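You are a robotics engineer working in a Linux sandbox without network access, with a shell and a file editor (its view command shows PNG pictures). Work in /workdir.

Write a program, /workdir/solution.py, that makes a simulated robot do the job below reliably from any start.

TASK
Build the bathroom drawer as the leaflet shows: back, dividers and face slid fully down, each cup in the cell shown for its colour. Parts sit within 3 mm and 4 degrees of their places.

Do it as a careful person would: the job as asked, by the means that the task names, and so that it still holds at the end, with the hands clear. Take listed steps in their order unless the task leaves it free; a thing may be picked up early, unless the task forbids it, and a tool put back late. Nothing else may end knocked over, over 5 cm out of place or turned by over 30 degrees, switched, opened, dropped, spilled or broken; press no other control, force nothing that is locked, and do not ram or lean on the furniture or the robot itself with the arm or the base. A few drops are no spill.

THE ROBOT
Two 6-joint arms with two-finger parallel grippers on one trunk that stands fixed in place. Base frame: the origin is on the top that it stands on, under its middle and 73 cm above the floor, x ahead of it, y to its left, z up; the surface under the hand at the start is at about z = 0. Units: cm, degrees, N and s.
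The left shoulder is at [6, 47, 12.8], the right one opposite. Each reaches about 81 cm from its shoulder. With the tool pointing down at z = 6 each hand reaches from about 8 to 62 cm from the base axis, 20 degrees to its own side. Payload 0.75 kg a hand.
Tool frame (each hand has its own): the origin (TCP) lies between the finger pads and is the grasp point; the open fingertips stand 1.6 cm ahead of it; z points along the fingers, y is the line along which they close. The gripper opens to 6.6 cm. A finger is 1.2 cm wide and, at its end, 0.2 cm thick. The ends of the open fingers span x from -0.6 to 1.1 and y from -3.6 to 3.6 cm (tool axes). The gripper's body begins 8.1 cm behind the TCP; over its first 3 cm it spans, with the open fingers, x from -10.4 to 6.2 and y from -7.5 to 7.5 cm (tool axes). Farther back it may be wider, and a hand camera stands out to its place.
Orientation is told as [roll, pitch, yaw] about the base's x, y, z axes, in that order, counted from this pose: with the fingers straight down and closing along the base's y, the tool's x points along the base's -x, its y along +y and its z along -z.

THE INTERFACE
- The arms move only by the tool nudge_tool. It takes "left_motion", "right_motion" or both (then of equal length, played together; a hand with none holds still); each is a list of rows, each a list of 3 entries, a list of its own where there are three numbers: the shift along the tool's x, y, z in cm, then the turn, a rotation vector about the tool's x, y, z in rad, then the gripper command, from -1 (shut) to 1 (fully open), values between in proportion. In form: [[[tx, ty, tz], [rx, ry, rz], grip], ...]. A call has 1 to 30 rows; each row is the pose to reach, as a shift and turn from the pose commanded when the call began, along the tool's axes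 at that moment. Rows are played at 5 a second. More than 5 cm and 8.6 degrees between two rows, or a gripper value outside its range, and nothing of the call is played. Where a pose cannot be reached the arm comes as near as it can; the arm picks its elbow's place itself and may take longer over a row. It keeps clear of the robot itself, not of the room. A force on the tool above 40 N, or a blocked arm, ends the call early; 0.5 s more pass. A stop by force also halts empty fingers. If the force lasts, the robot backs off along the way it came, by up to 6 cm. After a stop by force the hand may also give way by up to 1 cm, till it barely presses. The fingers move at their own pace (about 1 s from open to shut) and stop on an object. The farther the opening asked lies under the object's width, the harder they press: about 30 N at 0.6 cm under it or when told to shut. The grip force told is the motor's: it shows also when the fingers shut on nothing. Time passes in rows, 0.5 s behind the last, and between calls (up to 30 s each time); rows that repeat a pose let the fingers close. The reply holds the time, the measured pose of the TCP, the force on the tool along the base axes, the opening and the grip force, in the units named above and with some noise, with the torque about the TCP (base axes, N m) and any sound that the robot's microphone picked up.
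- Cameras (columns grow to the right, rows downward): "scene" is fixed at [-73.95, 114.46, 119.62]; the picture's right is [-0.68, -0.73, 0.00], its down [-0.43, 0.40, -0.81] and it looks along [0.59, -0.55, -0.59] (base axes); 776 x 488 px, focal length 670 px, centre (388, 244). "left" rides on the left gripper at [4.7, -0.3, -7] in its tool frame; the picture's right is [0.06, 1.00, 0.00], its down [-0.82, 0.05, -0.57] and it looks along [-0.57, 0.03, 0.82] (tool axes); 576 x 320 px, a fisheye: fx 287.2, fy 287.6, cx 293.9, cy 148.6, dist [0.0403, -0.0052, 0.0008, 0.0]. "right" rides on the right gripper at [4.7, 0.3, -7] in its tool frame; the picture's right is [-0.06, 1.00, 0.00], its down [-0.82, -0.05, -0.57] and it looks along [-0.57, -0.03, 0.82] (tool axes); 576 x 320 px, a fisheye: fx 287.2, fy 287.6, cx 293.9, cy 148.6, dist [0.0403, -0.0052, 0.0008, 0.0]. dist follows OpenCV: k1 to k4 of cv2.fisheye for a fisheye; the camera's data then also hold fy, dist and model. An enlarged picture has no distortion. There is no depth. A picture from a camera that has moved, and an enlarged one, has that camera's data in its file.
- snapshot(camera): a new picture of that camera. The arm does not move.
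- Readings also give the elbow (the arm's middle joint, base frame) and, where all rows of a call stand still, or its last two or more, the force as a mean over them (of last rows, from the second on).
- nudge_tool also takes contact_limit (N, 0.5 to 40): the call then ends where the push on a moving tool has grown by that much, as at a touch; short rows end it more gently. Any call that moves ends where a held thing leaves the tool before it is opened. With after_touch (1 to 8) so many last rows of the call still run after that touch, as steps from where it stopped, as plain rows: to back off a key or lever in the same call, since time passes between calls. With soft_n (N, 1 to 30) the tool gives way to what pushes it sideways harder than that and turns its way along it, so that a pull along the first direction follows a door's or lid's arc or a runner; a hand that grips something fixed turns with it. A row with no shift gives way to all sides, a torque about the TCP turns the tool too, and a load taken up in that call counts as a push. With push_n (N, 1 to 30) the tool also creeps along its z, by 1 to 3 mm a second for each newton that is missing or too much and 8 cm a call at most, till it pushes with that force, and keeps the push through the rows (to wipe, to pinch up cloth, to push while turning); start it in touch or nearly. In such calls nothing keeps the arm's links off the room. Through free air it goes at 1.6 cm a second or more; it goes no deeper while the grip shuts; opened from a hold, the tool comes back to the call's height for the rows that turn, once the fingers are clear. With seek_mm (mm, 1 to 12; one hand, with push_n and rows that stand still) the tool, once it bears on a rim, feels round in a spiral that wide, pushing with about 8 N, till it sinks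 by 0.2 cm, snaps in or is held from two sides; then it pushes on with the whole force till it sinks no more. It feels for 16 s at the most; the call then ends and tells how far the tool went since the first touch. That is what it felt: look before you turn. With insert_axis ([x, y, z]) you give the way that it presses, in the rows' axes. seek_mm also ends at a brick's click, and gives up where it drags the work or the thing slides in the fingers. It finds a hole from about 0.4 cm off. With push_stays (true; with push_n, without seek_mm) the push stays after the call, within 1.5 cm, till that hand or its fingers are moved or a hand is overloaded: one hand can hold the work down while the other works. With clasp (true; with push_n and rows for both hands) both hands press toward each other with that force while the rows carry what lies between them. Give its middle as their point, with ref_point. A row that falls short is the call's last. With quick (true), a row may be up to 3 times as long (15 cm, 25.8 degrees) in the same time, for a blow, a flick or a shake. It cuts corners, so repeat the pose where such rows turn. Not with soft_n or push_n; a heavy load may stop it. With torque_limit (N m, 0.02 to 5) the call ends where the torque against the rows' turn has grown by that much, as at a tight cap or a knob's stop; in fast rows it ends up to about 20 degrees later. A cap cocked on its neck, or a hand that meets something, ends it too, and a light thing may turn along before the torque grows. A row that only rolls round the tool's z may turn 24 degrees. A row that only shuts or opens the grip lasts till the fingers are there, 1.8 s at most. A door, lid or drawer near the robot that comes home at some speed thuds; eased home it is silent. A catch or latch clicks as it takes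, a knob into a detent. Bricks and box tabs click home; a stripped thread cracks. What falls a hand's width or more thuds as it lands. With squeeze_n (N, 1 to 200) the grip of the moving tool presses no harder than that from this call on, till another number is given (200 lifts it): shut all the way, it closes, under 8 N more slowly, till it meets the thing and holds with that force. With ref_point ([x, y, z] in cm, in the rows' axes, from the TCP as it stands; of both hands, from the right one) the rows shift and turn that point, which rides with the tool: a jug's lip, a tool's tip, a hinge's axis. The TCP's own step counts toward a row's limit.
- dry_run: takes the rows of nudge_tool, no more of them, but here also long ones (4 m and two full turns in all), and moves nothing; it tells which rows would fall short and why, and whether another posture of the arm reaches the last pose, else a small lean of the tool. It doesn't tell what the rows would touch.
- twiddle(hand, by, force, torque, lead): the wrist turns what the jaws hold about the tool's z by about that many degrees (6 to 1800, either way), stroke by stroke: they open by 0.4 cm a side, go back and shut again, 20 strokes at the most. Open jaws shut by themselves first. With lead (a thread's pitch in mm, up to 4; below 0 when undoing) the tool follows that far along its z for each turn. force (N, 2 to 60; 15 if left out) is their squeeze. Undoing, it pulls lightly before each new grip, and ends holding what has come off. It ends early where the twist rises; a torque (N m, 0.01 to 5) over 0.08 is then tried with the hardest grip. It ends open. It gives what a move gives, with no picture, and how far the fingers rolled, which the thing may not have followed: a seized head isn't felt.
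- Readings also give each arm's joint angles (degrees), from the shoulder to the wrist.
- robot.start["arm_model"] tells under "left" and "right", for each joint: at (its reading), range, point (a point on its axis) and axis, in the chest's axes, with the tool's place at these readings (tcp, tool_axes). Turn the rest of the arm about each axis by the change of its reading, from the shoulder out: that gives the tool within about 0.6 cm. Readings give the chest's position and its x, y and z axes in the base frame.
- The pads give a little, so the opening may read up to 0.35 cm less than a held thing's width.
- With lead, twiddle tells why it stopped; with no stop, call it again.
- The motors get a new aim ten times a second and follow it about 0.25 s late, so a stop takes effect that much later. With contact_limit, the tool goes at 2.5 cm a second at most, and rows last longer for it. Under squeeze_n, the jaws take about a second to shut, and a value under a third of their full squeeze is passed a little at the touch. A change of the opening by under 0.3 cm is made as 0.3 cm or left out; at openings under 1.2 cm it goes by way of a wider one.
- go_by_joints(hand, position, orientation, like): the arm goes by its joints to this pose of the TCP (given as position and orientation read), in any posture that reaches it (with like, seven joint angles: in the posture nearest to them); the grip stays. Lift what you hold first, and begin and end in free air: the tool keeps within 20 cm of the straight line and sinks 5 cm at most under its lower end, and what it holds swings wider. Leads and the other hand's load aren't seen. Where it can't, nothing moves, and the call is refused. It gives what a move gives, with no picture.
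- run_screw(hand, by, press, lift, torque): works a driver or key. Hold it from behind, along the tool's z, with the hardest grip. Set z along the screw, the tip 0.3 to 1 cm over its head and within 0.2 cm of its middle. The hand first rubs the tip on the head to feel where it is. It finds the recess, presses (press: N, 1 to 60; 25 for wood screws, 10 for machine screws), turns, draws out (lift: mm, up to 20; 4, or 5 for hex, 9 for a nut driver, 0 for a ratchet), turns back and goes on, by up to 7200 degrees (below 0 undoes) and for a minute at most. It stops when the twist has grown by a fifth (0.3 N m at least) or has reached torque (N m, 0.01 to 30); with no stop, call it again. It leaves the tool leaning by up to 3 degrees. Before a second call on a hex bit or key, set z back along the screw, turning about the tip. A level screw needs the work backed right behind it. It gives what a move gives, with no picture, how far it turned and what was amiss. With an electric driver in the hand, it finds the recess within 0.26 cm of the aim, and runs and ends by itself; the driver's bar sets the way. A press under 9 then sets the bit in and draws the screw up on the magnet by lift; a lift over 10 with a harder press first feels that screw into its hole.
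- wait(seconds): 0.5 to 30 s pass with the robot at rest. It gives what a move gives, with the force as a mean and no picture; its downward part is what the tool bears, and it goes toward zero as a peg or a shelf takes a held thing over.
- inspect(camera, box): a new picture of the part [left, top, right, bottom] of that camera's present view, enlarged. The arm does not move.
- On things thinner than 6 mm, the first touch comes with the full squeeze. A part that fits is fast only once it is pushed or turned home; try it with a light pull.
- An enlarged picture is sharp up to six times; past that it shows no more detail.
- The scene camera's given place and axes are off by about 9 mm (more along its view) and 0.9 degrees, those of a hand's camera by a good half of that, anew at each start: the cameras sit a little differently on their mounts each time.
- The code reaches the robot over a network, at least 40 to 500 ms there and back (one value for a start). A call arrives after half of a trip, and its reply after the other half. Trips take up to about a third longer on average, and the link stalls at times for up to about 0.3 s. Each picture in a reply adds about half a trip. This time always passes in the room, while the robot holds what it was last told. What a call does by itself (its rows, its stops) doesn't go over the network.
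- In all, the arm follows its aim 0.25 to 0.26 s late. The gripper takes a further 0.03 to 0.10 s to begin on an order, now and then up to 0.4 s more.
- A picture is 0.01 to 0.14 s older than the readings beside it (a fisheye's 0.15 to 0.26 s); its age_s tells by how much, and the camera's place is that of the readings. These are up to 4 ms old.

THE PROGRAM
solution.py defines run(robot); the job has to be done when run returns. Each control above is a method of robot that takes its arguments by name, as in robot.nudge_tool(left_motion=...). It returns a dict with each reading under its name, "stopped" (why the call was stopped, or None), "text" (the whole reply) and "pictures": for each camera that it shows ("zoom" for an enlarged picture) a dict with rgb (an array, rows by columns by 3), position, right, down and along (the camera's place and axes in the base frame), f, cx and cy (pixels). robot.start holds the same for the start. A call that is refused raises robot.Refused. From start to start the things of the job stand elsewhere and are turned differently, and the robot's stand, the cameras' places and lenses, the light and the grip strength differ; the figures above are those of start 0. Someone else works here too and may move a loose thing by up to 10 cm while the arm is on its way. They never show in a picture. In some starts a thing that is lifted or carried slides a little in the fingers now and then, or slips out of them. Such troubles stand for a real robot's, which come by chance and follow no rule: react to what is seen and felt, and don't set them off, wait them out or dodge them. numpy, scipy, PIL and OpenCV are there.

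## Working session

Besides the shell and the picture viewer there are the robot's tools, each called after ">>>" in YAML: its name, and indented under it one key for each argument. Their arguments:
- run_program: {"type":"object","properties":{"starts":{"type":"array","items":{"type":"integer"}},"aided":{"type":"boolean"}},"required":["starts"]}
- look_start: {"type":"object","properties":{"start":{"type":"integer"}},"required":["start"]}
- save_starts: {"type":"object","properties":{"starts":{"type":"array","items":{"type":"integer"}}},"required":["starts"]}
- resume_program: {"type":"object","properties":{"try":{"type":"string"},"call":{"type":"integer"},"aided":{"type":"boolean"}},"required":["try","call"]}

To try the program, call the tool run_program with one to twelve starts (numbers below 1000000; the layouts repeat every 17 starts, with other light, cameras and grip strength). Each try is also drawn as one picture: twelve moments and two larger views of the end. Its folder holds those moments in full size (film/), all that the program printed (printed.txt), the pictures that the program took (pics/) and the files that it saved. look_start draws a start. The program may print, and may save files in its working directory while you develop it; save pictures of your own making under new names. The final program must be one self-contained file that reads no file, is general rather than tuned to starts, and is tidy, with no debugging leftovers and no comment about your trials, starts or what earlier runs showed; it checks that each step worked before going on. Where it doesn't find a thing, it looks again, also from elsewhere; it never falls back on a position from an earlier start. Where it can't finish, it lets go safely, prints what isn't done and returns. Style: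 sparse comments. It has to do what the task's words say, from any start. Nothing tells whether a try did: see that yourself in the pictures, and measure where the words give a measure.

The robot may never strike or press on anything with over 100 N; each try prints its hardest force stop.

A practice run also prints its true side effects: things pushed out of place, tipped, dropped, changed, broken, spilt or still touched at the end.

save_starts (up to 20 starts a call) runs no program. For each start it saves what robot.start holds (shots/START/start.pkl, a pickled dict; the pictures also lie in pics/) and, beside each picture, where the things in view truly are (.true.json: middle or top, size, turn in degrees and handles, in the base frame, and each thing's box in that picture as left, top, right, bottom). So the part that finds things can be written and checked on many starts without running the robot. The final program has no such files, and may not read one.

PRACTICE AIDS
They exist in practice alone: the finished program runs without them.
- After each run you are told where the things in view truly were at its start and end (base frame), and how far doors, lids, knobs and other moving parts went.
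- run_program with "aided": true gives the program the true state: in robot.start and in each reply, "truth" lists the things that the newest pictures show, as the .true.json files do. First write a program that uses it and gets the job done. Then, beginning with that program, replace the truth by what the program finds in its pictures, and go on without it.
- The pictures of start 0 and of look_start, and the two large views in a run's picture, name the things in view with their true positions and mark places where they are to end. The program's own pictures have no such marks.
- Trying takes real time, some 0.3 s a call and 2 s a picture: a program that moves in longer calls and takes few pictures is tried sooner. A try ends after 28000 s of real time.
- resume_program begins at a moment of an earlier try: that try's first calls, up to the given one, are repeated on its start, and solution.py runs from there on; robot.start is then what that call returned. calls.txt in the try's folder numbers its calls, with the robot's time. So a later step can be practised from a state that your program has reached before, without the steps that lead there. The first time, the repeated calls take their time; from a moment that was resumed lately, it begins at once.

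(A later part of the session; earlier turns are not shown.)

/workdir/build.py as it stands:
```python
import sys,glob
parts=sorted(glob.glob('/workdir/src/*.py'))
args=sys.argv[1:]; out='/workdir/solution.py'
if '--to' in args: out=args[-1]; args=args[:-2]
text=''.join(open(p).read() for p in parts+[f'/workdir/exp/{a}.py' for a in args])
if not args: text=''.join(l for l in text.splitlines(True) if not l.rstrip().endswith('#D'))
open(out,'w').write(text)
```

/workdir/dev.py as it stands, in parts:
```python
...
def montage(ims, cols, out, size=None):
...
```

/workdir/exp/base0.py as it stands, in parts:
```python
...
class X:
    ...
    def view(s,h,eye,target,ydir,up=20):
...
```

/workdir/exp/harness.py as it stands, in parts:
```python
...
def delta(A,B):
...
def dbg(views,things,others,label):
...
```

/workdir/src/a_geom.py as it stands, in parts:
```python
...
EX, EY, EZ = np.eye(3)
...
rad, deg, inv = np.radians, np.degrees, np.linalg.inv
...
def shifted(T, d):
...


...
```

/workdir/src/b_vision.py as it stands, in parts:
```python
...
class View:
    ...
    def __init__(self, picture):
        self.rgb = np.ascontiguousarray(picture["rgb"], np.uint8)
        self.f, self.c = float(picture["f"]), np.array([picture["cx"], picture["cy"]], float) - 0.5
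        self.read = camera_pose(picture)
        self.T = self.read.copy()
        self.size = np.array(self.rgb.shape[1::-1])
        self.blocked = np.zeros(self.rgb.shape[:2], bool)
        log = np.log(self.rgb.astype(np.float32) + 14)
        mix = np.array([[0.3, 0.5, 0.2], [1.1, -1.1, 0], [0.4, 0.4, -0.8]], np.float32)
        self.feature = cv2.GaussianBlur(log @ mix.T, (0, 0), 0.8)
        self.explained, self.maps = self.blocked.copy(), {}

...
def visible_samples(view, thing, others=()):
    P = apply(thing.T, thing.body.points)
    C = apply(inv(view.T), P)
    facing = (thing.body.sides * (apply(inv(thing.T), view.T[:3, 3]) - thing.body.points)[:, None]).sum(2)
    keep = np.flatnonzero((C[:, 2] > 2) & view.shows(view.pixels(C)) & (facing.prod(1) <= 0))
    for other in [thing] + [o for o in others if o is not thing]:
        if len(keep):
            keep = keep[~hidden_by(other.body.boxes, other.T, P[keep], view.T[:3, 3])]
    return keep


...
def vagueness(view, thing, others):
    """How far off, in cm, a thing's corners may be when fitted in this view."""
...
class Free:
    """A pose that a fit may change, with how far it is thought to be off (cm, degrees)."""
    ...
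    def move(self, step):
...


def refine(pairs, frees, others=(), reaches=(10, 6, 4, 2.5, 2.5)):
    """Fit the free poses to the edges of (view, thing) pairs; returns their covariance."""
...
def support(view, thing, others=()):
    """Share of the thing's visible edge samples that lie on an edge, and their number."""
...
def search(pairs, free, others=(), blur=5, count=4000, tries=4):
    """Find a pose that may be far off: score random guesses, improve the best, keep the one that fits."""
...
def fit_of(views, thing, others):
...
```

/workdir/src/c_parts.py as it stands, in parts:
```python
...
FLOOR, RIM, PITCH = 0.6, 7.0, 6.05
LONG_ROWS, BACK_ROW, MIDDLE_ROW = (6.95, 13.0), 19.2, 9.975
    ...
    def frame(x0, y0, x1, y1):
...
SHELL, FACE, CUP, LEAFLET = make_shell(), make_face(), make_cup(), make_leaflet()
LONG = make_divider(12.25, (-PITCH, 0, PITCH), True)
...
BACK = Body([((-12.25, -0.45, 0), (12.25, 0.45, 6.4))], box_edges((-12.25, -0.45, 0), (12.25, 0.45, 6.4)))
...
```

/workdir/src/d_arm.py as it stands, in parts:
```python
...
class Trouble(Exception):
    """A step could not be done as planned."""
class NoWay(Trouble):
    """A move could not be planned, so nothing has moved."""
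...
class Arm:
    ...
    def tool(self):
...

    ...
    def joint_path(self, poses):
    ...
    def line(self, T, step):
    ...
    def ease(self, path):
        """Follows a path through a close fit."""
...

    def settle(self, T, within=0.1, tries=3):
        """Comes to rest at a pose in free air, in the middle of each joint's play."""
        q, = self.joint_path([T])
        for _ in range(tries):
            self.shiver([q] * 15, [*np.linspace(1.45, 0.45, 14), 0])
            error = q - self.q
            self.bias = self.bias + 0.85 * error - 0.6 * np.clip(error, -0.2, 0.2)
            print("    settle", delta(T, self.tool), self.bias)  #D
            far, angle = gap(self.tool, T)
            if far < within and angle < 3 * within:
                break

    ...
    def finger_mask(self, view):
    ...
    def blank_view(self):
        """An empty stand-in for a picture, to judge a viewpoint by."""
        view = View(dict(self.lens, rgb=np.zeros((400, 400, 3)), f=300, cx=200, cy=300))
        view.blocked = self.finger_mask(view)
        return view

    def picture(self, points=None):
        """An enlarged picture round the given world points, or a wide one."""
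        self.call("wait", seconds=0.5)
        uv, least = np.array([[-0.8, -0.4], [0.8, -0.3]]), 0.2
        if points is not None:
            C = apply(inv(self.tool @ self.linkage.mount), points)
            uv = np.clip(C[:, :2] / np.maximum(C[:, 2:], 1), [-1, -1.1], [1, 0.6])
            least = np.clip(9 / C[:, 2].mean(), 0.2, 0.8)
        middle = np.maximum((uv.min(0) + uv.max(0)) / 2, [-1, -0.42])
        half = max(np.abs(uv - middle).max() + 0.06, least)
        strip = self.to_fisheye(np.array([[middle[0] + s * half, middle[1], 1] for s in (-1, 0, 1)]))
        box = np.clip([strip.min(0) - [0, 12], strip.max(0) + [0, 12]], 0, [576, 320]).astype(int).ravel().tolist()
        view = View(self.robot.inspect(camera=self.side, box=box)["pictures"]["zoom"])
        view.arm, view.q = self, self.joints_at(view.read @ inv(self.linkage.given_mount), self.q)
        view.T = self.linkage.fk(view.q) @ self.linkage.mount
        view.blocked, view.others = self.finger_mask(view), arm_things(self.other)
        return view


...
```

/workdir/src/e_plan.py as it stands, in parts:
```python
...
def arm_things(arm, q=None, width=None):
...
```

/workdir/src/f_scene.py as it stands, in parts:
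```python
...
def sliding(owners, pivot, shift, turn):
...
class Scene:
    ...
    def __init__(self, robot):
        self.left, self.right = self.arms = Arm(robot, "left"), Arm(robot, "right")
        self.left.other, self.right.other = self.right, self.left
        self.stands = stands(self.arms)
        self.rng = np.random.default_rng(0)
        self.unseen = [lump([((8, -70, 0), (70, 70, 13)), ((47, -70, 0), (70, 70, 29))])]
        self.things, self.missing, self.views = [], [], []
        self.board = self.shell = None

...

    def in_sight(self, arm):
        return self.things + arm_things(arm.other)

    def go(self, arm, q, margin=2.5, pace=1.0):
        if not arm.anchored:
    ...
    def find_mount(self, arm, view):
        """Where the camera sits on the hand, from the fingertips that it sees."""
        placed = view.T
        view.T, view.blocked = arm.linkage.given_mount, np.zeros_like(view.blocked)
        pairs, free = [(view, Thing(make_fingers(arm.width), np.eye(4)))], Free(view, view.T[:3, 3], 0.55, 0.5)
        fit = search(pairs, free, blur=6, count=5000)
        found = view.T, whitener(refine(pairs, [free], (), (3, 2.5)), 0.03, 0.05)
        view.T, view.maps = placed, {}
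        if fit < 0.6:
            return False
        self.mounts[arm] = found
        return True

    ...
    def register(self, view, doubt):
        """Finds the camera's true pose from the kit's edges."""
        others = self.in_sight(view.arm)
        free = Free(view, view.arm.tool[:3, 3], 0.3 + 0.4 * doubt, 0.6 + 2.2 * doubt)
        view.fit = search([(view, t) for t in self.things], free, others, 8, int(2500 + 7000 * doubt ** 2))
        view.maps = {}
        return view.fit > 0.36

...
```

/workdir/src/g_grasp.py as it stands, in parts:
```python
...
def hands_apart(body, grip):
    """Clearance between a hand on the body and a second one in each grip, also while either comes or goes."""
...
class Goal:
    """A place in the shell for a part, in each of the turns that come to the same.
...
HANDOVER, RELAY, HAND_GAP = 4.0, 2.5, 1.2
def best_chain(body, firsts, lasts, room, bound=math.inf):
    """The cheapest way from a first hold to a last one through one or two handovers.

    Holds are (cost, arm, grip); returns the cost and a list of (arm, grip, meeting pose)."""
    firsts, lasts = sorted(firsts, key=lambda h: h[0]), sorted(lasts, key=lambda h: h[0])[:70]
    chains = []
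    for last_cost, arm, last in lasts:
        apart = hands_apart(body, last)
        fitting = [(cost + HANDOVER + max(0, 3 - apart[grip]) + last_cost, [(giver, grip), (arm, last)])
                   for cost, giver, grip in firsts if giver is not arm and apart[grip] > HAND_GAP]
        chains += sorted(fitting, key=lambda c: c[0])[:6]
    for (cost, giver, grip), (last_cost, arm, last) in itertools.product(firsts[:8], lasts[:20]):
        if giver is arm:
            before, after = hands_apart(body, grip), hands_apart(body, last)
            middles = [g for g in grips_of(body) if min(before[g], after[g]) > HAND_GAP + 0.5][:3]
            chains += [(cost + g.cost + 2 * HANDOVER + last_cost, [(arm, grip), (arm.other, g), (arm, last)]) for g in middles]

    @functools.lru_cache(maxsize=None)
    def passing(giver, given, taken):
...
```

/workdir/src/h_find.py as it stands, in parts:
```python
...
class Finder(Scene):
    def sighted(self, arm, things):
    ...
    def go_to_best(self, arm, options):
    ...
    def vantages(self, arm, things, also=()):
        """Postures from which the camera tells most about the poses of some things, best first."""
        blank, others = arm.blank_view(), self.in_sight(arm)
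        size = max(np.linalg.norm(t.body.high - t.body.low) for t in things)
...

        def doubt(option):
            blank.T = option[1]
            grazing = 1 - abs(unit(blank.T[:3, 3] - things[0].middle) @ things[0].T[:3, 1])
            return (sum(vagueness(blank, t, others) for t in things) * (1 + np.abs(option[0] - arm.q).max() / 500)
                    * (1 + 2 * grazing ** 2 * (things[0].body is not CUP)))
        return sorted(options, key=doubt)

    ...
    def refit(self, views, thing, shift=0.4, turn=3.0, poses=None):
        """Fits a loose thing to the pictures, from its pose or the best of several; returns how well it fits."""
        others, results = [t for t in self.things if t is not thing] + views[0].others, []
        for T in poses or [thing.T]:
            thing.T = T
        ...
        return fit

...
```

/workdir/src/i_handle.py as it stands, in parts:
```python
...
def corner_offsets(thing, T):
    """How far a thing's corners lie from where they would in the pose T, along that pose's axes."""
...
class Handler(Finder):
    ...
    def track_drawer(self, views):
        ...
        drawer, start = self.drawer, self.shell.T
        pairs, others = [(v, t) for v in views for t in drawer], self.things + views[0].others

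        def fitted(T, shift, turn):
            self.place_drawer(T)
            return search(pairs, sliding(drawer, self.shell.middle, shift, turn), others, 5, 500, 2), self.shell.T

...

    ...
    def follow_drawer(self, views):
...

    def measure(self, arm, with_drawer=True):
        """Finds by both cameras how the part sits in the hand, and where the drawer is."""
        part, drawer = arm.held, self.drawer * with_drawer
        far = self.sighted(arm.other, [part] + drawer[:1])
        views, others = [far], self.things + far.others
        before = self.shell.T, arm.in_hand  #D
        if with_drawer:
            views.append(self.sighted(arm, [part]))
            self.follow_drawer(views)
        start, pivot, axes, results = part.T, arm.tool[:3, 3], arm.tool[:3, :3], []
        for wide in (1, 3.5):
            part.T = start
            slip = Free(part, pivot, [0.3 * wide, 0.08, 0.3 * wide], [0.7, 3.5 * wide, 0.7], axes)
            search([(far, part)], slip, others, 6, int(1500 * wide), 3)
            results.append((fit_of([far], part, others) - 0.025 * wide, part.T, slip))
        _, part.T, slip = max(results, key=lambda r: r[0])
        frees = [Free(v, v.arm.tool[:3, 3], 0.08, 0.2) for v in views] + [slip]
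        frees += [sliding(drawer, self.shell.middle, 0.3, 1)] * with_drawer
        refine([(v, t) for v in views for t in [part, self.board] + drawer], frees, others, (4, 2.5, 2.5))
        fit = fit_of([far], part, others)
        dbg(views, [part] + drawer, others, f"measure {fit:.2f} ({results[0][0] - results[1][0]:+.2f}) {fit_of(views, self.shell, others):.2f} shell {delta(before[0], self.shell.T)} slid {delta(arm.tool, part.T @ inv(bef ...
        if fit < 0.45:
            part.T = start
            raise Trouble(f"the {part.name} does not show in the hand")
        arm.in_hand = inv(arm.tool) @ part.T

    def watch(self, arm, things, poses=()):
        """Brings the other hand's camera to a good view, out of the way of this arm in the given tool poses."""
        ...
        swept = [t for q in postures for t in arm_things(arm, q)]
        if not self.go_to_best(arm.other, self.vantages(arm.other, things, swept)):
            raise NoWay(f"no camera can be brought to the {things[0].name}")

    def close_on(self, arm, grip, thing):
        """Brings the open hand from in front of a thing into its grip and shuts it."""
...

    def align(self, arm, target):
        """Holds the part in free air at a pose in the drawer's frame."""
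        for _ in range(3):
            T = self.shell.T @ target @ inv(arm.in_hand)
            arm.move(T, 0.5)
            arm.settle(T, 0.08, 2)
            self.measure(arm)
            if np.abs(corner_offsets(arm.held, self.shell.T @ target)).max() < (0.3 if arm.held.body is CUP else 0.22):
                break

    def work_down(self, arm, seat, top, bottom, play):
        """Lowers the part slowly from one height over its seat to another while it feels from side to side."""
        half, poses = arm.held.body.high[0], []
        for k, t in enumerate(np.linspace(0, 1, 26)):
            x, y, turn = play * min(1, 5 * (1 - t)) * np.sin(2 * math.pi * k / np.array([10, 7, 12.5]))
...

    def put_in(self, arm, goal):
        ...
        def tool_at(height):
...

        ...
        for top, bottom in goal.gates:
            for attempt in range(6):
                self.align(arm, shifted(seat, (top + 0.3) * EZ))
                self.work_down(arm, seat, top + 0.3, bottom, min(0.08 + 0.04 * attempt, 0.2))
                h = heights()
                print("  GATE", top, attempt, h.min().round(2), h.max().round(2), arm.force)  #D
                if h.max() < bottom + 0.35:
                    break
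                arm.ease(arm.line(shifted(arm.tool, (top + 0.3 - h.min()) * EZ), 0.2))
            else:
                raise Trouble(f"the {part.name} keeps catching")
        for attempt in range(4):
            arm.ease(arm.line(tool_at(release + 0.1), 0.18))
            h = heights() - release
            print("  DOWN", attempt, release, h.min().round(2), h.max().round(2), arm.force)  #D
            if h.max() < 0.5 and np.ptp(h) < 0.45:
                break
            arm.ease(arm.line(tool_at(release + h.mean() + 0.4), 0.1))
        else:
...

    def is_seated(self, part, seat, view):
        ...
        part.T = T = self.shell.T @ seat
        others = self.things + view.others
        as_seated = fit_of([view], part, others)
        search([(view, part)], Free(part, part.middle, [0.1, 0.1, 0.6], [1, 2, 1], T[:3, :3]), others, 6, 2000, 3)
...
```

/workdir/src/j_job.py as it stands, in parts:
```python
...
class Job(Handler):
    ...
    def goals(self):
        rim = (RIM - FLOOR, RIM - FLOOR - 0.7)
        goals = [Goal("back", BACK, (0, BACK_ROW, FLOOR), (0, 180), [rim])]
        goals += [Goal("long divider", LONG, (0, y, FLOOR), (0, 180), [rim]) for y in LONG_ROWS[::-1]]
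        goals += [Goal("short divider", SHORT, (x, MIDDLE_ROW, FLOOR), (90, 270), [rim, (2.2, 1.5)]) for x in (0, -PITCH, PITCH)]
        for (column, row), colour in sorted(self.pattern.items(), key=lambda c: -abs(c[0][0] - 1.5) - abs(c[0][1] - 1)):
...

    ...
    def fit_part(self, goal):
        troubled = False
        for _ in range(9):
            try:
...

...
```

```bash
cd /workdir; for s in 4 8 9 12 15 16; do echo "--- $s"; grep -h "TRIAL\|DROP\|TROUBLE\|STOP" runs/015_start$s/log.txt | cut -c1-230; grep -h GATE runs/015_start$s/log.txt | awk '{printf "%s%s:%s ", substr($2,1,1), $(NF-3), ($NF=="ok"?"ok":"NO("$(NF-2)","$(NF-1)")")}'; echo; done
```

```text
--- 4
  TRIAL back [ 4.3 -0.   5.7] fast 0.24 0.42 turned 0.5 [-0.2  0.8  1.3] 
  TRIAL back [ 4.  -0.   5.7] shiver 0.26 0.45 turned 0.5 [ 0.2 -0.5 -2.5] 
  TRIAL back [4.2 0.  5.6] plain 0.17 0.27 turned 0.4 [-0.3  0.3  0.7] 
  DROP back 5.72 5.78 True
  STOP 219 nudge_tool stopped in row 13 (right hand): the force on the tool changed by as much as was asked; the commanded pose now lies on the row's line, as far along as the tool g
  TRIAL long divider [-4.2 -0.   3.6] plain 2.88 5.9 turned 7.1 [ 1.  -0.3 -1.8] stop
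  TRIAL long divider [-4.2 -0.   3.6] fast 0.22 0.25 turned 0.2 [-0.2 -0.5  0.1] 
  TRIAL long divider [-4.2 -0.   3.6] shiver 0.32 0.75 turned 0.8 [ 0.1 -0.8 -0.4] 
  DROP long divider 5.75 5.77 True
  STOP 305 nudge_tool stopped in row 11 (right hand): the held thing left the tool; the commanded pose is now the measured one
  TROUBLE the right arm was stopped: stopped in row 11 (right hand): the held thing left the tool; the commanded pose is now the measured one
  DROPPED long divider [ 31.46 -30.17  10.11]
  TRIAL long divider [-4.3 -0.1  3.5] plain 0.25 0.3 turned 0.2 [-0.3  0.4  1.6] 
  TRIAL long divider [-4.3 -0.1  3.6] shiver 0.36 1.09 turned 1.5 [-0.3 -1.9  0.8] 
  TRIAL long divider [-3.9 -0.1  1.2] fast 3.17 5.77 turned 4.6 [-0.7 -5.3 19.2] 
  DROP long divider 5.73 5.77 True
b0.14:ok b0:ok b0.14:ok b0:ok l0:ok l0.14:ok l0.08:ok l0:ok l0.14:ok l0:ok l0:ok l0:ok 
--- 8
  TRIAL back [-0.1  0.   5.7] plain 0.35 0.5 turned 0.5 [ 0.8 -0.6  1.5] 
  TRIAL back [-0.1  0.   5.7] fast 0.16 0.38 turned 0.6 [ 0.2 -0.3  0.3] 
  TRIAL back [-0.3  0.   5.7] shiver 0.42 0.62 turned 0.5 [ 1.3  1.8 -0.5] 
  STOP 309 nudge_tool stopped in row 30 (right hand): the force on the tool passed its limit at 40 N (the readings are from after the stop); the commanded pose is now the measured on
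  TROUBLE the right arm was stopped: stopped in row 30 (right hand): the force on the tool passed its limit at 40 N (the readings are from after the stop); the commanded pose is now the measured one
b0:ok b0.08:ok b0.08:ok b0:NO(6.06,6.16) b0.08:NO(5.81,6.16) b0:NO(5.47,6.58) b0.08:NO(4.45,7.07) b0.08:NO(3.12,7.53) b0.14:NO(7.24,7.8) 
--- 9
  TRIAL back [0.6 0.1 4.7] fast 2.23 5.41 turned 5.2 [ -5.1 -11.   29.5] 
  TROUBLE the drawer has been moved
  TRIAL back [ 0.8 -0.1  4.4] shiver 0.23 0.55 turned 0.8 [-0.7  1.2 -0.8] 
  TRIAL back [ 0.4 -0.   3.7] fast 1.92 5.58 turned 6.2 [ -4.  -18.2  28.8] 
  STOP 218 nudge_tool stopped in row 12 (right hand): the force on the tool changed by as much as was asked; the commanded pose now lies on the row's line, as far along as the tool g
  TRIAL back [ 0.2 -0.1  3.6] plain 1.98 5.72 turned 8.5 [ 0.4 -2.4 -2.2] stop
  DROP back 5.81 5.95 False
b0.14:ok b0:ok b0:NO(5.74,6.38) b0.14:ok b0:ok b0.14:ok b0.14:ok 
--- 12
  TRIAL back [-0.5  0.   4.5] fast 2.1 5.45 turned 5.9 [-6.1 -9.3 24.7] 
  TRIAL back [-0.8  0.   3.9] shiver 2.23 5.41 turned 5.4 [-4.9 -6.3 24.7] 
  TRIAL back [-0.8  0.   3.8] plain 0.06 0.37 turned 0.8 [-0.5  0.2  0.7] 
  DROP back 5.07 5.15 True
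  TRIAL long divider [-1.5 -0.   3.5] plain 0.19 0.22 turned 0.3 [-0.1  0.3  1.9] 
  TRIAL long divider [-1.6 -0.1  3.5] shiver 0.34 0.53 turned 0.7 [-0.1  0.  -0.5] 
  TRIAL long divider [-1.9  0.   1. ] fast 2.93 5.82 turned 5.1 [-2.7 -3.2 20. ] 
  DROP long divider 5.62 5.69 True
  TRIAL long divider [-2.2  0.   1.6] shiver 2.91 5.78 turned 4.2 [-3.9 -5.8 21.5] 
  TRIAL long divider [-2.2  0.   1.5] plain 0.28 0.32 turned 0.6 [-0.7  0.5  0.7] 
  TRIAL long divider [-2.2  0.   1.6] fast 0.05 0.22 turned 0.8 [-0.2 -0.3  1.2] 
  DROP long divider 5.71 5.77 True
b0.14:ok b0.08:NO(6.0,6.34) b0.14:ok b0:ok b0:ok l0:ok l0:ok l0.08:ok l0:ok l0.08:ok l0.08:ok l0:ok l0.14:ok 
--- 15
  STOP 102 nudge_tool stopped in row 11 (right hand): the force on the tool changed by as much as was asked; the commanded pose now lies on the row's line, as far along as the tool g
  TRIAL back [2.  0.  5.5] plain 2.66 5.42 turned 6.6 [ 0.6 -0.6  1.8] stop
  TROUBLE the drawer has been moved
  TROUBLE the drawer has been moved
  STOP 227 nudge_tool stopped in row 13 (right hand): the force on the tool changed by as much as was asked; the commanded pose now lies on the row's line, as far along as the tool g
  TRIAL back [1.4 0.1 4.8] plain 2.65 5.24 turned 5.8 [ 0.5 -1.1  1.8] stop
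  TROUBLE the drawer has been moved
  TROUBLE no free way for the right arm
b0.08:ok b0:ok b0:ok b0.08:ok b0.08:ok 
--- 16
  TRIAL back [-4.1  0.1  5.4] shiver 0.39 0.48 turned 0.9 [-0.2  1.  -1.7] 
  TRIAL back [-4.1  0.2  5.4] fast 0.22 0.39 turned 1.0 [0.  0.4 0.7] 
  TRIAL back [-4.1  0.2  5.4] plain 0.37 0.52 turned 0.9 [-0.1  0.7  0.9] 
  DROP back 5.77 5.8 False
b0.14:ok b0:NO(5.64,6.4) b0.14:ok b0.08:NO(5.68,6.07) b0:ok b0:NO(5.57,6.39) b0.14:ok 
```

```bash
cd /workdir && grep -v "settle" runs/015_start8/log.txt | sed -n '/TRIAL.*shiver/,$p' | cut -c1-190 | head -36; echo; grep -v "settle" runs/015_start15/log.txt | sed -n '/STOP 102/,$p' | cut -c1-190 | head -24
```

```text
  TRIAL back [-0.3  0.   5.7] shiver 0.42 0.62 turned 0.5 [ 1.3  1.8 -0.5] 
  #21 measure 0.72 (+0.06) 0.65 shell [-0.4 -0.4 0.0mm -0.0 -0.0 0.2d] slid [-2.4 0.5 -0.4mm -0.3 0.9 0.5d] at [2.8 0.2 68.8mm 0.3 0.8 -0.8d]
  #22 measure 0.69 (+0.06) 0.66 shell [0.1 0.0 0.0mm -0.0 -0.0 0.0d] slid [-0.2 0.5 -0.3mm -0.0 -0.1 0.2d] at [1.1 0.8 67.2mm 0.1 -0.2 -0.4d]
  #23 measure 0.67 (+0.06) 0.66 shell [-0.0 -0.1 0.0mm -0.0 -0.0 0.0d] slid [-0.6 0.4 -0.8mm -0.1 0.5 0.4d] at [2.8 -0.1 61.1mm 0.4 0.2 -0.8d]
  GATE back 0 6.06 6.16 NO
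  #24 measure 0.67 (+0.06) 0.66 shell [-0.0 -0.1 0.0mm -0.0 -0.0 0.0d] slid [-0.8 0.3 -0.3mm 0.3 -0.0 0.1d] at [1.1 -0.0 67.1mm -0.2 -0.0 -0.2d]
  #25 measure 0.66 (+0.06) 0.66 shell [-0.0 -0.3 0.0mm -0.0 -0.0 0.2d] slid [0.2 0.1 0.0mm -0.1 1.3 -0.2d] at [2.8 0.5 59.9mm 0.5 0.8 -0.6d]
  GATE back 0.08 5.81 6.16 NO
  #26 measure 0.68 (+0.06) 0.65 shell [-0.0 -0.0 0.0mm -0.0 -0.0 0.0d] slid [-1.4 0.1 0.1mm 0.3 0.3 0.0d] at [1.2 1.7 67.8mm 0.1 0.2 -0.0d]
  #27 measure 0.72 (+0.07) 0.66 shell [-0.2 -0.3 0.0mm -0.0 -0.0 0.1d] slid [-0.8 0.3 -0.5mm -0.2 3.2 0.2d] at [2.6 0.8 60.3mm 0.7 2.5 -0.6d]
  GATE back 0 5.47 6.58 NO
  #28 measure 0.67 (+0.06) 0.67 shell [-0.0 -0.1 0.0mm -0.0 -0.0 0.0d] slid [-1.0 0.1 -0.0mm 0.4 1.4 -0.5d] at [-0.8 1.2 66.7mm -0.5 1.4 0.7d]
  #29 measure 0.66 (+0.06) 0.65 shell [0.0 0.0 0.0mm -0.0 -0.0 0.0d] slid [-2.1 0.5 -0.1mm 0.0 2.4 0.1d] at [-1.3 0.9 65.5mm -0.1 2.6 0.0d]
  #30 measure 0.66 (+0.08) 0.66 shell [-0.0 -0.0 0.0mm -0.0 -0.0 -0.0d] slid [-0.1 0.1 -0.2mm 0.2 2.0 -0.2d] at [-2.9 -0.7 66.5mm -0.5 2.1 0.4d]
  #31 measure 0.76 (+0.06) 0.65 shell [0.0 0.0 0.0mm -0.0 -0.0 0.0d] slid [-4.8 -0.0 1.1mm -0.1 6.2 0.3d] at [-0.6 0.8 57.8mm 0.4 6.0 -0.2d]
  GATE back 0.08 4.45 7.07 NO
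  #32 measure 0.60 (+0.04) 0.65 shell [-0.1 -0.1 0.0mm -0.0 -0.0 -0.0d] slid [-3.8 1.0 0.9mm 0.7 3.3 1.0d] at [0.6 0.3 66.6mm -0.6 3.4 -1.0d]
  #33 measure 0.67 (+0.06) 0.65 shell [0.0 0.1 0.0mm -0.0 -0.0 0.0d] slid [-7.1 0.5 1.4mm 0.7 5.9 1.3d] at [0.3 0.0 65.9mm -0.7 6.0 -1.0d]
  #34 measure 0.63 (+0.06) 0.65 shell [-0.1 -0.0 0.0mm -0.0 -0.0 -0.0d] slid [-5.1 -0.2 3.0mm -0.5 6.6 -0.9d] at [-0.4 0.5 62.0mm -0.6 6.4 1.5d]
  #35 measure 0.69 (+0.06) 0.67 shell [0.0 -0.1 -0.0mm -0.0 -0.0 0.0d] slid [-3.9 -0.2 1.5mm -0.7 10.3 -0.8d] at [-5.2 0.5 53.7mm -0.2 10.1 1.2d]
  GATE back 0.08 3.12 7.53 NO
  #36 measure 0.73 (+0.07) 0.66 shell [0.0 0.1 -0.0mm -0.0 -0.0 0.0d] slid [-4.1 -0.0 4.4mm -0.1 6.1 0.1d] at [-0.1 0.6 61.6mm -0.2 6.0 0.2d]
  #37 measure 0.59 (+0.06) 0.65 shell [0.0 0.1 -0.0mm -0.0 -0.0 -0.0d] slid [-2.6 -0.3 4.1mm 0.8 0.6 -0.6d] at [5.2 0.5 73.1mm -0.5 0.1 0.1d]
  #38 measure 0.60 (+0.05) 0.65 shell [-0.1 0.1 -0.0mm -0.0 -0.0 -0.0d] slid [0.4 -0.1 0.6mm -0.0 -0.5 -0.4d] at [5.8 -0.4 75.2mm 0.4 -1.3 0.0d]
  #39 measure 0.61 (+0.06) 0.65 shell [-0.1 0.1 -0.0mm -0.0 -0.0 -0.0d] slid [-1.2 -0.4 1.0mm 0.2 -0.0 -0.8d] at [7.3 0.4 75.2mm 0.3 -1.3 0.4d]
  GATE back 0.14 7.24 7.8 NO
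  #40 measure 0.63 (+0.08) 0.65 shell [-0.1 0.3 -0.0mm -0.0 -0.0 0.0d] slid [-0.8 -0.1 1.3mm -0.3 -0.6 -0.3d] at [7.2 -0.8 74.0mm 0.3 -1.2 0.1d]
  #41 measure 0.55 (+0.06) 0.64 shell [-0.1 0.1 0.0mm -0.0 -0.0 0.0d] slid [-1.6 0.1 0.8mm -0.9 -0.6 0.4d] at [-8.7 10.7 71.3mm 2.1 -0.4 1.7d]
  #42 measure 0.58 (+0.04) 0.65 shell [0.1 -0.0 -0.0mm -0.0 -0.0 -0.0d] slid [-7.4 0.2 7.9mm -0.7 -0.0 0.9d] at [2.6 9.0 70.0mm 2.2 0.2 0.7d]
  STOP 309 nudge_tool stopped in row 30 (right hand): the force on the tool passed its limit at 40 N (the readings are from after the stop); the commanded pose is now the measured on
  TROUBLE the right arm was stopped: stopped in row 30 (right hand): the force on the tool passed its limit at 40 N (the readings are from after the stop); the commanded pose is now the meas
== call 310 t=838.9 again
~~~~~~~^^^^^^
  File "solution.py", line 2140, in fit_part
    self.advance(goal)
    ~~~~~~~~~~~~^^^^^^

  STOP 102 nudge_tool stopped in row 11 (right hand): the force on the tool changed by as much as was asked; the commanded pose now lies on the row's line, as far along as the tool g
  #11 measure 0.81 (+0.06) 0.79 shell [0.2 0.4 -0.0mm -0.0 0.0 -0.3d] slid [-1.3 -0.2 0.7mm -0.2 6.6 0.3d] at [-2.3 -0.1 40.6mm 0.0 6.4 0.1d]
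  TRIAL back [2.  0.  5.5] plain 2.66 5.42 turned 6.6 [ 0.6 -0.6  1.8] stop
  #12 measure 0.81 (+0.06) 0.80 shell [-0.7 0.8 -0.0mm -0.0 0.0 0.5d] slid [-0.7 0.3 -0.2mm 0.2 0.5 -0.2d] at [-0.4 0.8 66.9mm -0.5 -0.1 0.1d]
  #13 measure 0.81 (+0.06) 0.80 shell [-0.0 0.0 -0.0mm -0.0 0.0 0.0d] slid [0.3 0.0 0.0mm 0.0 -0.0 0.1d] at [-0.4 0.5 67.5mm -0.0 0.1 -0.1d]
  #14 measure 0.81 (+0.06) 0.80 shell [-0.0 -0.2 -0.0mm -0.0 0.0 0.1d] slid [-0.4 -0.1 -0.1mm -0.0 0.0 -0.0d] at [-2.1 -0.7 58.0mm -0.0 0.4 -0.0d]
  GATE back 0 5.72 5.88 ok
  drawer 0.28 elsewhere 0.3 [-1.4 7.8 0.0mm -0.0 -0.0 -0.9d]
  #15 drawer moved
  TROUBLE the drawer has been moved
== call 130 t=324.5 again
back 10.0 [('right', [1.9, 0.0, 5.5], 5), ('left', [-2.0, 0.0, 0.9], 180), ('right', [2.0, 0.0, 5.5], 24)] 
  #16 measure 0.64 (+0.06) 0.24 shell [0.0 0.0 0.0mm -0.0 0.0 0.0d] slid [-4.2 1.2 -6.2mm -0.2 7.4 0.1d]
  #17 measure 0.68 (+0.06) 0.28 shell [0.0 0.0 0.0mm -0.0 0.0 0.0d] slid [-0.1 0.3 -0.3mm -0.1 -0.1 0.0d]
  gripped 0.82 0.9 [-1.0 -1.0 0.1mm -0.0 -0.3 -0.1d] [0.9 0.2 0.7]
  #18 measure 0.88 (+0.06) 0.53 shell [0.0 0.0 0.0mm -0.0 0.0 0.0d] slid [-0.2 0.9 1.3mm 0.2 -0.2 -0.1d]
  gripped 0.82 0.9 [-1.0 0.8 -0.3mm -0.2 -0.2 -0.0d] [-0.6 -0.4  0.2]
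  #19 measure 0.79 (+0.06) 0.76 shell [0.2 0.4 -0.0mm 0.0 0.0 0.0d] slid [1.0 -0.1 -0.5mm -0.4 0.3 -0.0d] at [1.2 0.1 87.8mm -0.3 -0.7 0.4d]
  #20 measure 0.81 (+0.06) 0.78 shell [-0.1 -0.1 -0.0mm 0.0 0.0 0.0d] slid [-0.2 -0.0 -0.3mm -0.3 0.0 0.0d] at [0.1 -1.6 67.3mm -0.4 -0.1 0.1d]
  #21 measure 0.83 (+0.06) 0.78 shell [-0.0 -0.0 -0.0mm 0.0 0.0 0.0d] slid [0.3 -0.2 -0.1mm -0.2 -0.3 -0.0d] at [-0.3 -0.3 57.6mm -0.2 0.3 0.1d]
  GATE back 0 5.69 5.82 ok
  drawer 0.19 elsewhere 0.24 [3.5 9.9 0.0mm 0.0 -0.0 -1.1d]
  #22 drawer moved
  TROUBLE the drawer has been moved
```

```bash
cd /workdir && python -c "
from dev import *
ims=[cv2.imread(p) for p in ['runs/015_start8/d/023.jpg','runs/015_start8/d/033.jpg','runs/015_start15/d/015.jpg','runs/015_start15/d/011.jpg']]
montage(ims,2,'view/m.png',(900,450))"
```

```text
(no output)
```

View /workdir/view/m.png

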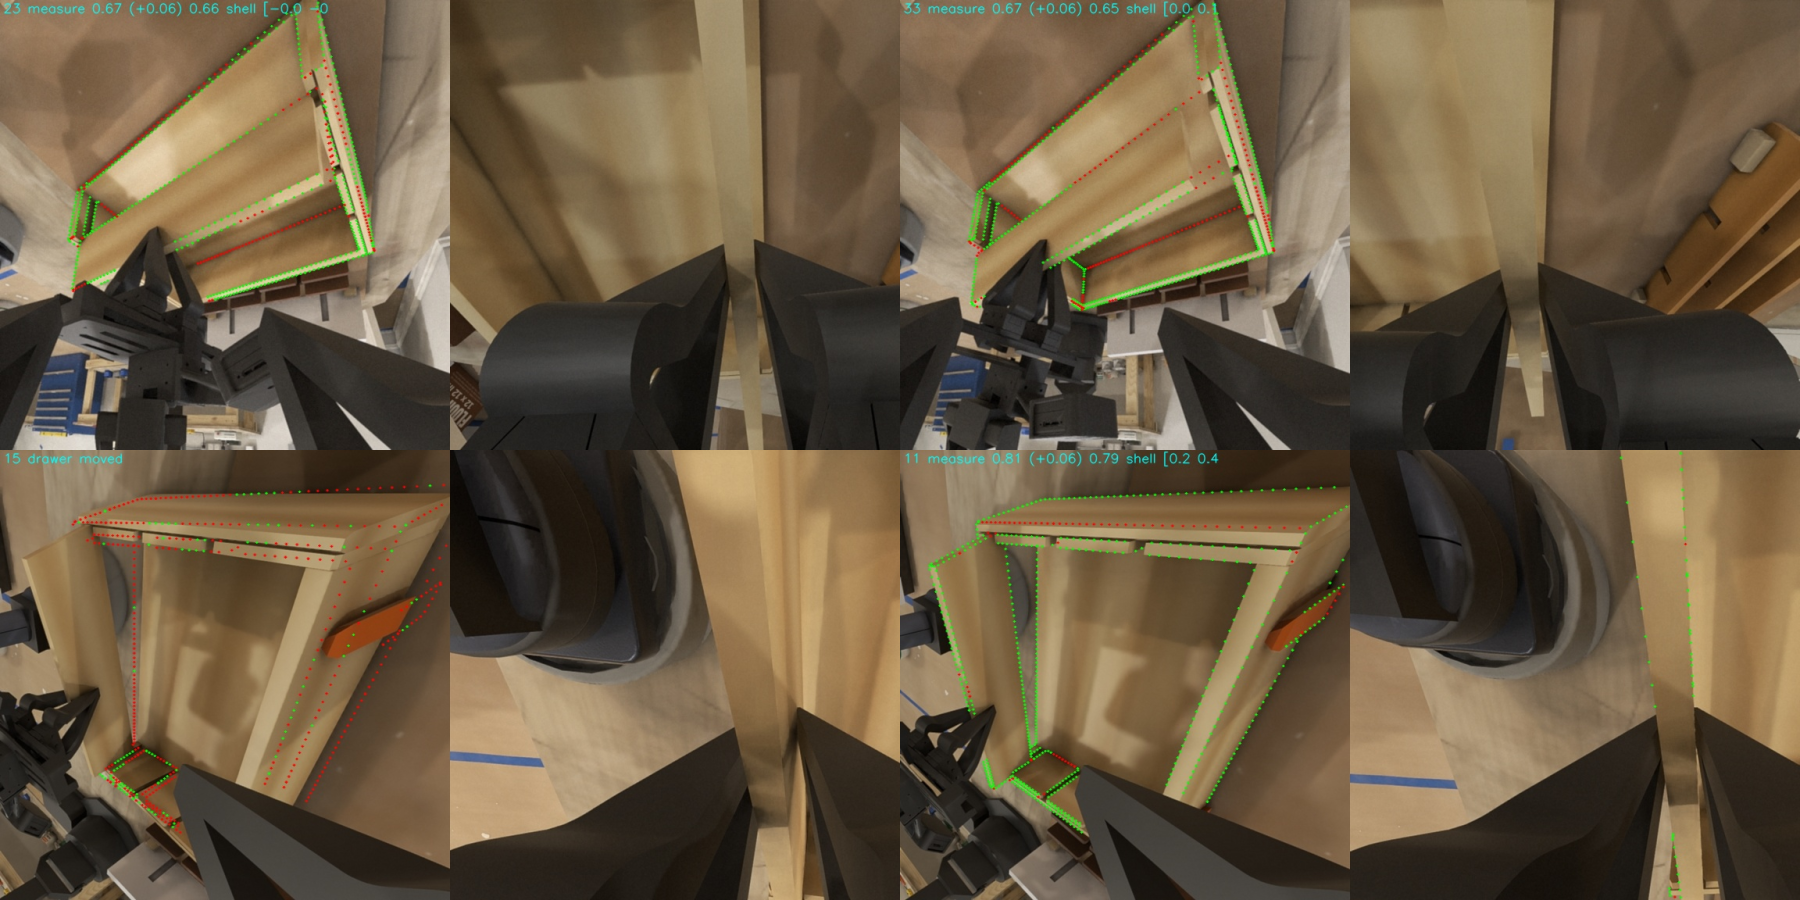

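```bash
cd /workdir && python - <<'EOF'
import re,glob,numpy as np
for f in sorted(glob.glob('runs/01[0-3]*/printed.txt')):
    out=[]
    for l in open(f):
        m=re.search(r'after \[(\S+) (\S+) (\S+)mm (\S+) (\S+) (\S+)d',l)
        if m and l.startswith('TRIAL'):
            x,y,z,r,p,w=map(float,m.groups()); e=122.5*np.sin(np.radians(abs(p)))
            out.append(f'{z+e:.0f}/{z-e:.0f}')
    print(f,' '.join(out))
EOF
```

```text
runs/010_start11/printed.txt 
runs/010_start9/printed.txt 
runs/011_start11/printed.txt 
runs/011_start9/printed.txt 
runs/012_start9/printed.txt 61/53 64/54 64/50 54/53 58/54 64/43 64/54 53/53 57/57 64/51 62/56 55/55 55/54 57/56 64/64 65/42 53/51 56/54 64/64 64/64 64/47 64/57 62/48 55/54
runs/013_start9/printed.txt 13/13 24/20 13/12 12/10 14/13 16/12 13/12 14/13 12/12 15/10 16/12 19/7 29/24 29/22 27/24 26/24
```

```bash
cd /workdir && cat > ed.py <<'EOF'
def sub(p, *pairs):
    p='/workdir/'+p; s=open(p).read()
    for a,b in pairs:
        assert s.count(a)==1,(p,a,s.count(a))
        s=s.replace(a,b)
    open(p,'w').write(s)
def block(p, start, end, new):
    p='/workdir/'+p; s=open(p).read(); a=s.index(start); b=s.index(end,a) if end else len(s)
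    open(p,'w').write(s[:a]+new+s[b:])
EOF
python - <<'EOF'
from ed import *
sub('src/b_vision.py',
('self.explained, self.maps = self.blocked.copy(), {}','self.explained, self.maps, self.others = self.blocked.copy(), {}, []'),
('[o for o in others if o is not thing]:','[o for o in others if o is not thing] + view.others:'))
sub('src/d_arm.py',('''        view.blocked = self.finger_mask(view)
        return view
''','''        view.blocked, view.others = self.finger_mask(view), arm_things(self.other)
        return view
'''),
('''    def settle(self, T, within=0.1, tries=3):''','''    def settle(self, T, within, tries):'''))
sub('src/f_scene.py',('''    def in_sight(self, arm):
        return self.things + arm_things(arm.other)

''',''),('''        others = self.in_sight(view.arm)
''',''),('free, others, 8, int(2500','free, self.things, 8, int(2500'),
('''        view.T, view.blocked = arm.linkage.given_mount, np.zeros_like(view.blocked)
''','''        view.T, view.blocked, view.others = arm.linkage.given_mount, np.zeros_like(view.blocked), []
'''),('placed = view.T\n','placed = view.T, view.others\n'),('view.T, view.maps = placed, {}','(view.T, view.others), view.maps = placed, {}'),
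('self.things, self.missing, self.views = [], [], []','self.things, self.missing, self.views, self.eyes = [], [], [], []'))
sub('src/h_find.py',('blank, others = arm.blank_view(), self.in_sight(arm)','blank = arm.blank_view()'),
('''            return (sum(vagueness(blank, t, others) for t in things) * (1 + np.abs(option[0] - arm.q).max() / 500)
                    * (1 + 2 * grazing ** 2 * (things[0].body is not CUP)))
''','''            stale = sum(math.exp(-(np.linalg.norm(eye - blank.T[:3, 3]) / 12) ** 2) for eye in self.eyes)
            return (sum(vagueness(blank, t, self.things) for t in things) * (1 + np.abs(option[0] - arm.q).max() / 500)
                    * (1 + 2 * grazing ** 2 * (things[0].body is not CUP)) * (1 + stale))
'''),
(' + views[0].others, []',', []'))
sub('src/g_grasp.py',
('''        apart = hands_apart(body, last)
        fitting = [(cost + HANDOVER + max(0, 3 - apart[grip]) + last_cost, [(giver, grip), (arm, last)])
                   for cost, giver, grip in firsts if giver is not arm and apart[grip] > HAND_GAP]
''','''        apart = hands_apart(body, last) if len(firsts) > 1 else {g: hands_apart(body, g)[last] for _, _, g in firsts}
        fitting = [(cost + HANDOVER + max(0, 3 - apart[grip]) + last_cost, [(giver, grip), (arm, last)])
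                   for cost, giver, grip in firsts if giver is not arm and apart[grip] > HAND_GAP]
'''))
sub('src/i_handle.py',
('''        pairs, others = [(v, t) for v in views for t in drawer], self.things + views[0].others
''','''        pairs = [(v, t) for v in views for t in drawer]
'''),('shift, turn), others, 5, 500, 2)','shift, turn), self.things, 5, 500, 2)'),
('''        others = self.things + view.others
        as_seated = fit_of([view], part, others)''','''        others = self.things
        as_seated = fit_of([view], part, others)'''),
('''        if not self.go_to_best(arm.other, self.vantages(arm.other, things, swept)):
            raise NoWay(f"no camera can be brought to the {things[0].name}")
''','''        if not self.go_to_best(arm.other, self.vantages(arm.other, things, swept)):
            raise NoWay(f"no camera can be brought to the {things[0].name}")
        self.eyes.append((arm.other.tool @ arm.other.linkage.mount)[:3, 3])
'''))
block('src/i_handle.py','    def measure(','    def watch(','''    def measure(self, arm, with_drawer=True):
        """Finds by both cameras how the part sits in the hand, and where the drawer is."""
        part, drawer, others = arm.held, self.drawer * with_drawer, self.things
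        views = [self.sighted(arm.other, [part] + drawer[:1]), arm.picture()]
        frees = [Free(v, v.arm.tool[:3, 3], 0.08, 0.2) for v in views]
        pairs = [(v, t) for v in views for t in [self.board] + drawer]
        before = self.shell.T, arm.in_hand  #D
        if with_drawer:
            self.follow_drawer(views)
            frees.append(sliding(drawer, self.shell.middle, 0.3, 1))
            refine(pairs, frees, others, (4, 2.5))
        start, pivot, axes, results = part.T, arm.tool[:3, 3], arm.tool[:3, :3], []
        for wide in (1, 3.5):
            part.T = start
            slip = Free(part, pivot, [0.3 * wide, 0.08, 0.3 * wide], [0.7, 3.5 * wide, 0.7], axes)
            search([(v, part) for v in views], slip, others, 6, int(1500 * wide), 3)
            results.append((fit_of(views, part, others) - 0.02 * wide, part.T, slip))
        _, part.T, slip = max(results, key=lambda r: r[0])
        refine(pairs + [(v, part) for v in views], frees + [slip], others, (4, 2.5, 2.5))
        fit = fit_of(views, part, others)
        dbg(views, [part] + drawer, others, f"measure {fit:.2f} {support(views[0], part, others)[0]:.2f} {support(views[1], part, others)[0]:.2f} ({results[0][0] - results[1][0]:+.2f}) {fit_of(views, self.shell, others):.2f} shell {delta(before[0], self.shell.T)} slid {delta(arm.tool, part.T @ inv(before[1]))}" + (f" at {delta(self.shell.T @ arm.seat, part.T)}" if with_drawer else ""))  #D
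        if fit < 0.45:
            part.T = start
            raise Trouble(f"the {part.name} does not show in the hand")
        arm.in_hand = inv(arm.tool) @ part.T

''')
block('src/i_handle.py','    def align(','    def work_down(','''    def align(self, arm, target):
        """Holds the part at a pose in the drawer's frame."""
        for _ in range(3):
            if np.abs(corner_offsets(arm.held, self.shell.T @ target)).max() < (0.3 if arm.held.body is CUP else 0.2):
                break
            T = self.shell.T @ target @ inv(arm.in_hand)
            if target[2, 3] > RIM:
                arm.move(T, 0.5)
                arm.settle(T, 0.08, 2)
            else:
                arm.ease(arm.line(T, 0.2) + arm.joint_path([T]) * 4)
            self.measure(arm)

''')
sub('src/i_handle.py',
('''            for attempt in range(6):
                self.align(arm, shifted(seat, (top + 0.3) * EZ))
                self.work_down(arm, seat, top + 0.3, bottom, min(0.08 + 0.04 * attempt, 0.2))
''','''            for attempt in range(4):
                start = min(top + 0.3, corner_offsets(part, self.shell.T @ seat)[:, 2].max())
                if attempt or start == top + 0.3:
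                    start = top + 0.3
                    self.align(arm, shifted(seat, start * EZ))
                self.work_down(arm, seat, start, bottom, 0.12 + 0.025 * attempt)
'''),
('''                if h.max() < bottom + 0.35:
                    break
                arm.ease(arm.line(shifted(arm.tool, (top + 0.3 - h.min()) * EZ), 0.2))
''','''                if h.max() < (top + bottom) / 2:
                    break
                arm.ease(arm.line(tool_at(top + 0.4), 0.2))
                self.measure(arm)
'''))
sub('src/j_job.py',
('''        rim = (RIM - FLOOR, RIM - FLOOR - 0.7)
        goals = [Goal("back", BACK, (0, BACK_ROW, FLOOR), (0, 180), [rim])]
        goals += [Goal("long divider", LONG, (0, y, FLOOR), (0, 180), [rim]) for y in LONG_ROWS[::-1]]
''','''        rim, throat = (RIM - FLOOR, 5.7), (5.8, 5.0)
        goals = [Goal("back", BACK, (0, BACK_ROW, FLOOR), (0, 180), [rim, throat])]
        goals += [Goal("long divider", LONG, (0, y, FLOOR), (0, 180), [rim, throat]) for y in LONG_ROWS[::-1]]
'''),
('[rim, (2.2, 1.5)]','[rim, (2.2, 1.4)]'),
('''        troubled = False
        for _ in range(9):''','''        troubled, self.eyes = False, []
        for _ in range(9):'''))
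EOF
python build.py harness
```

```text
(no output)
```

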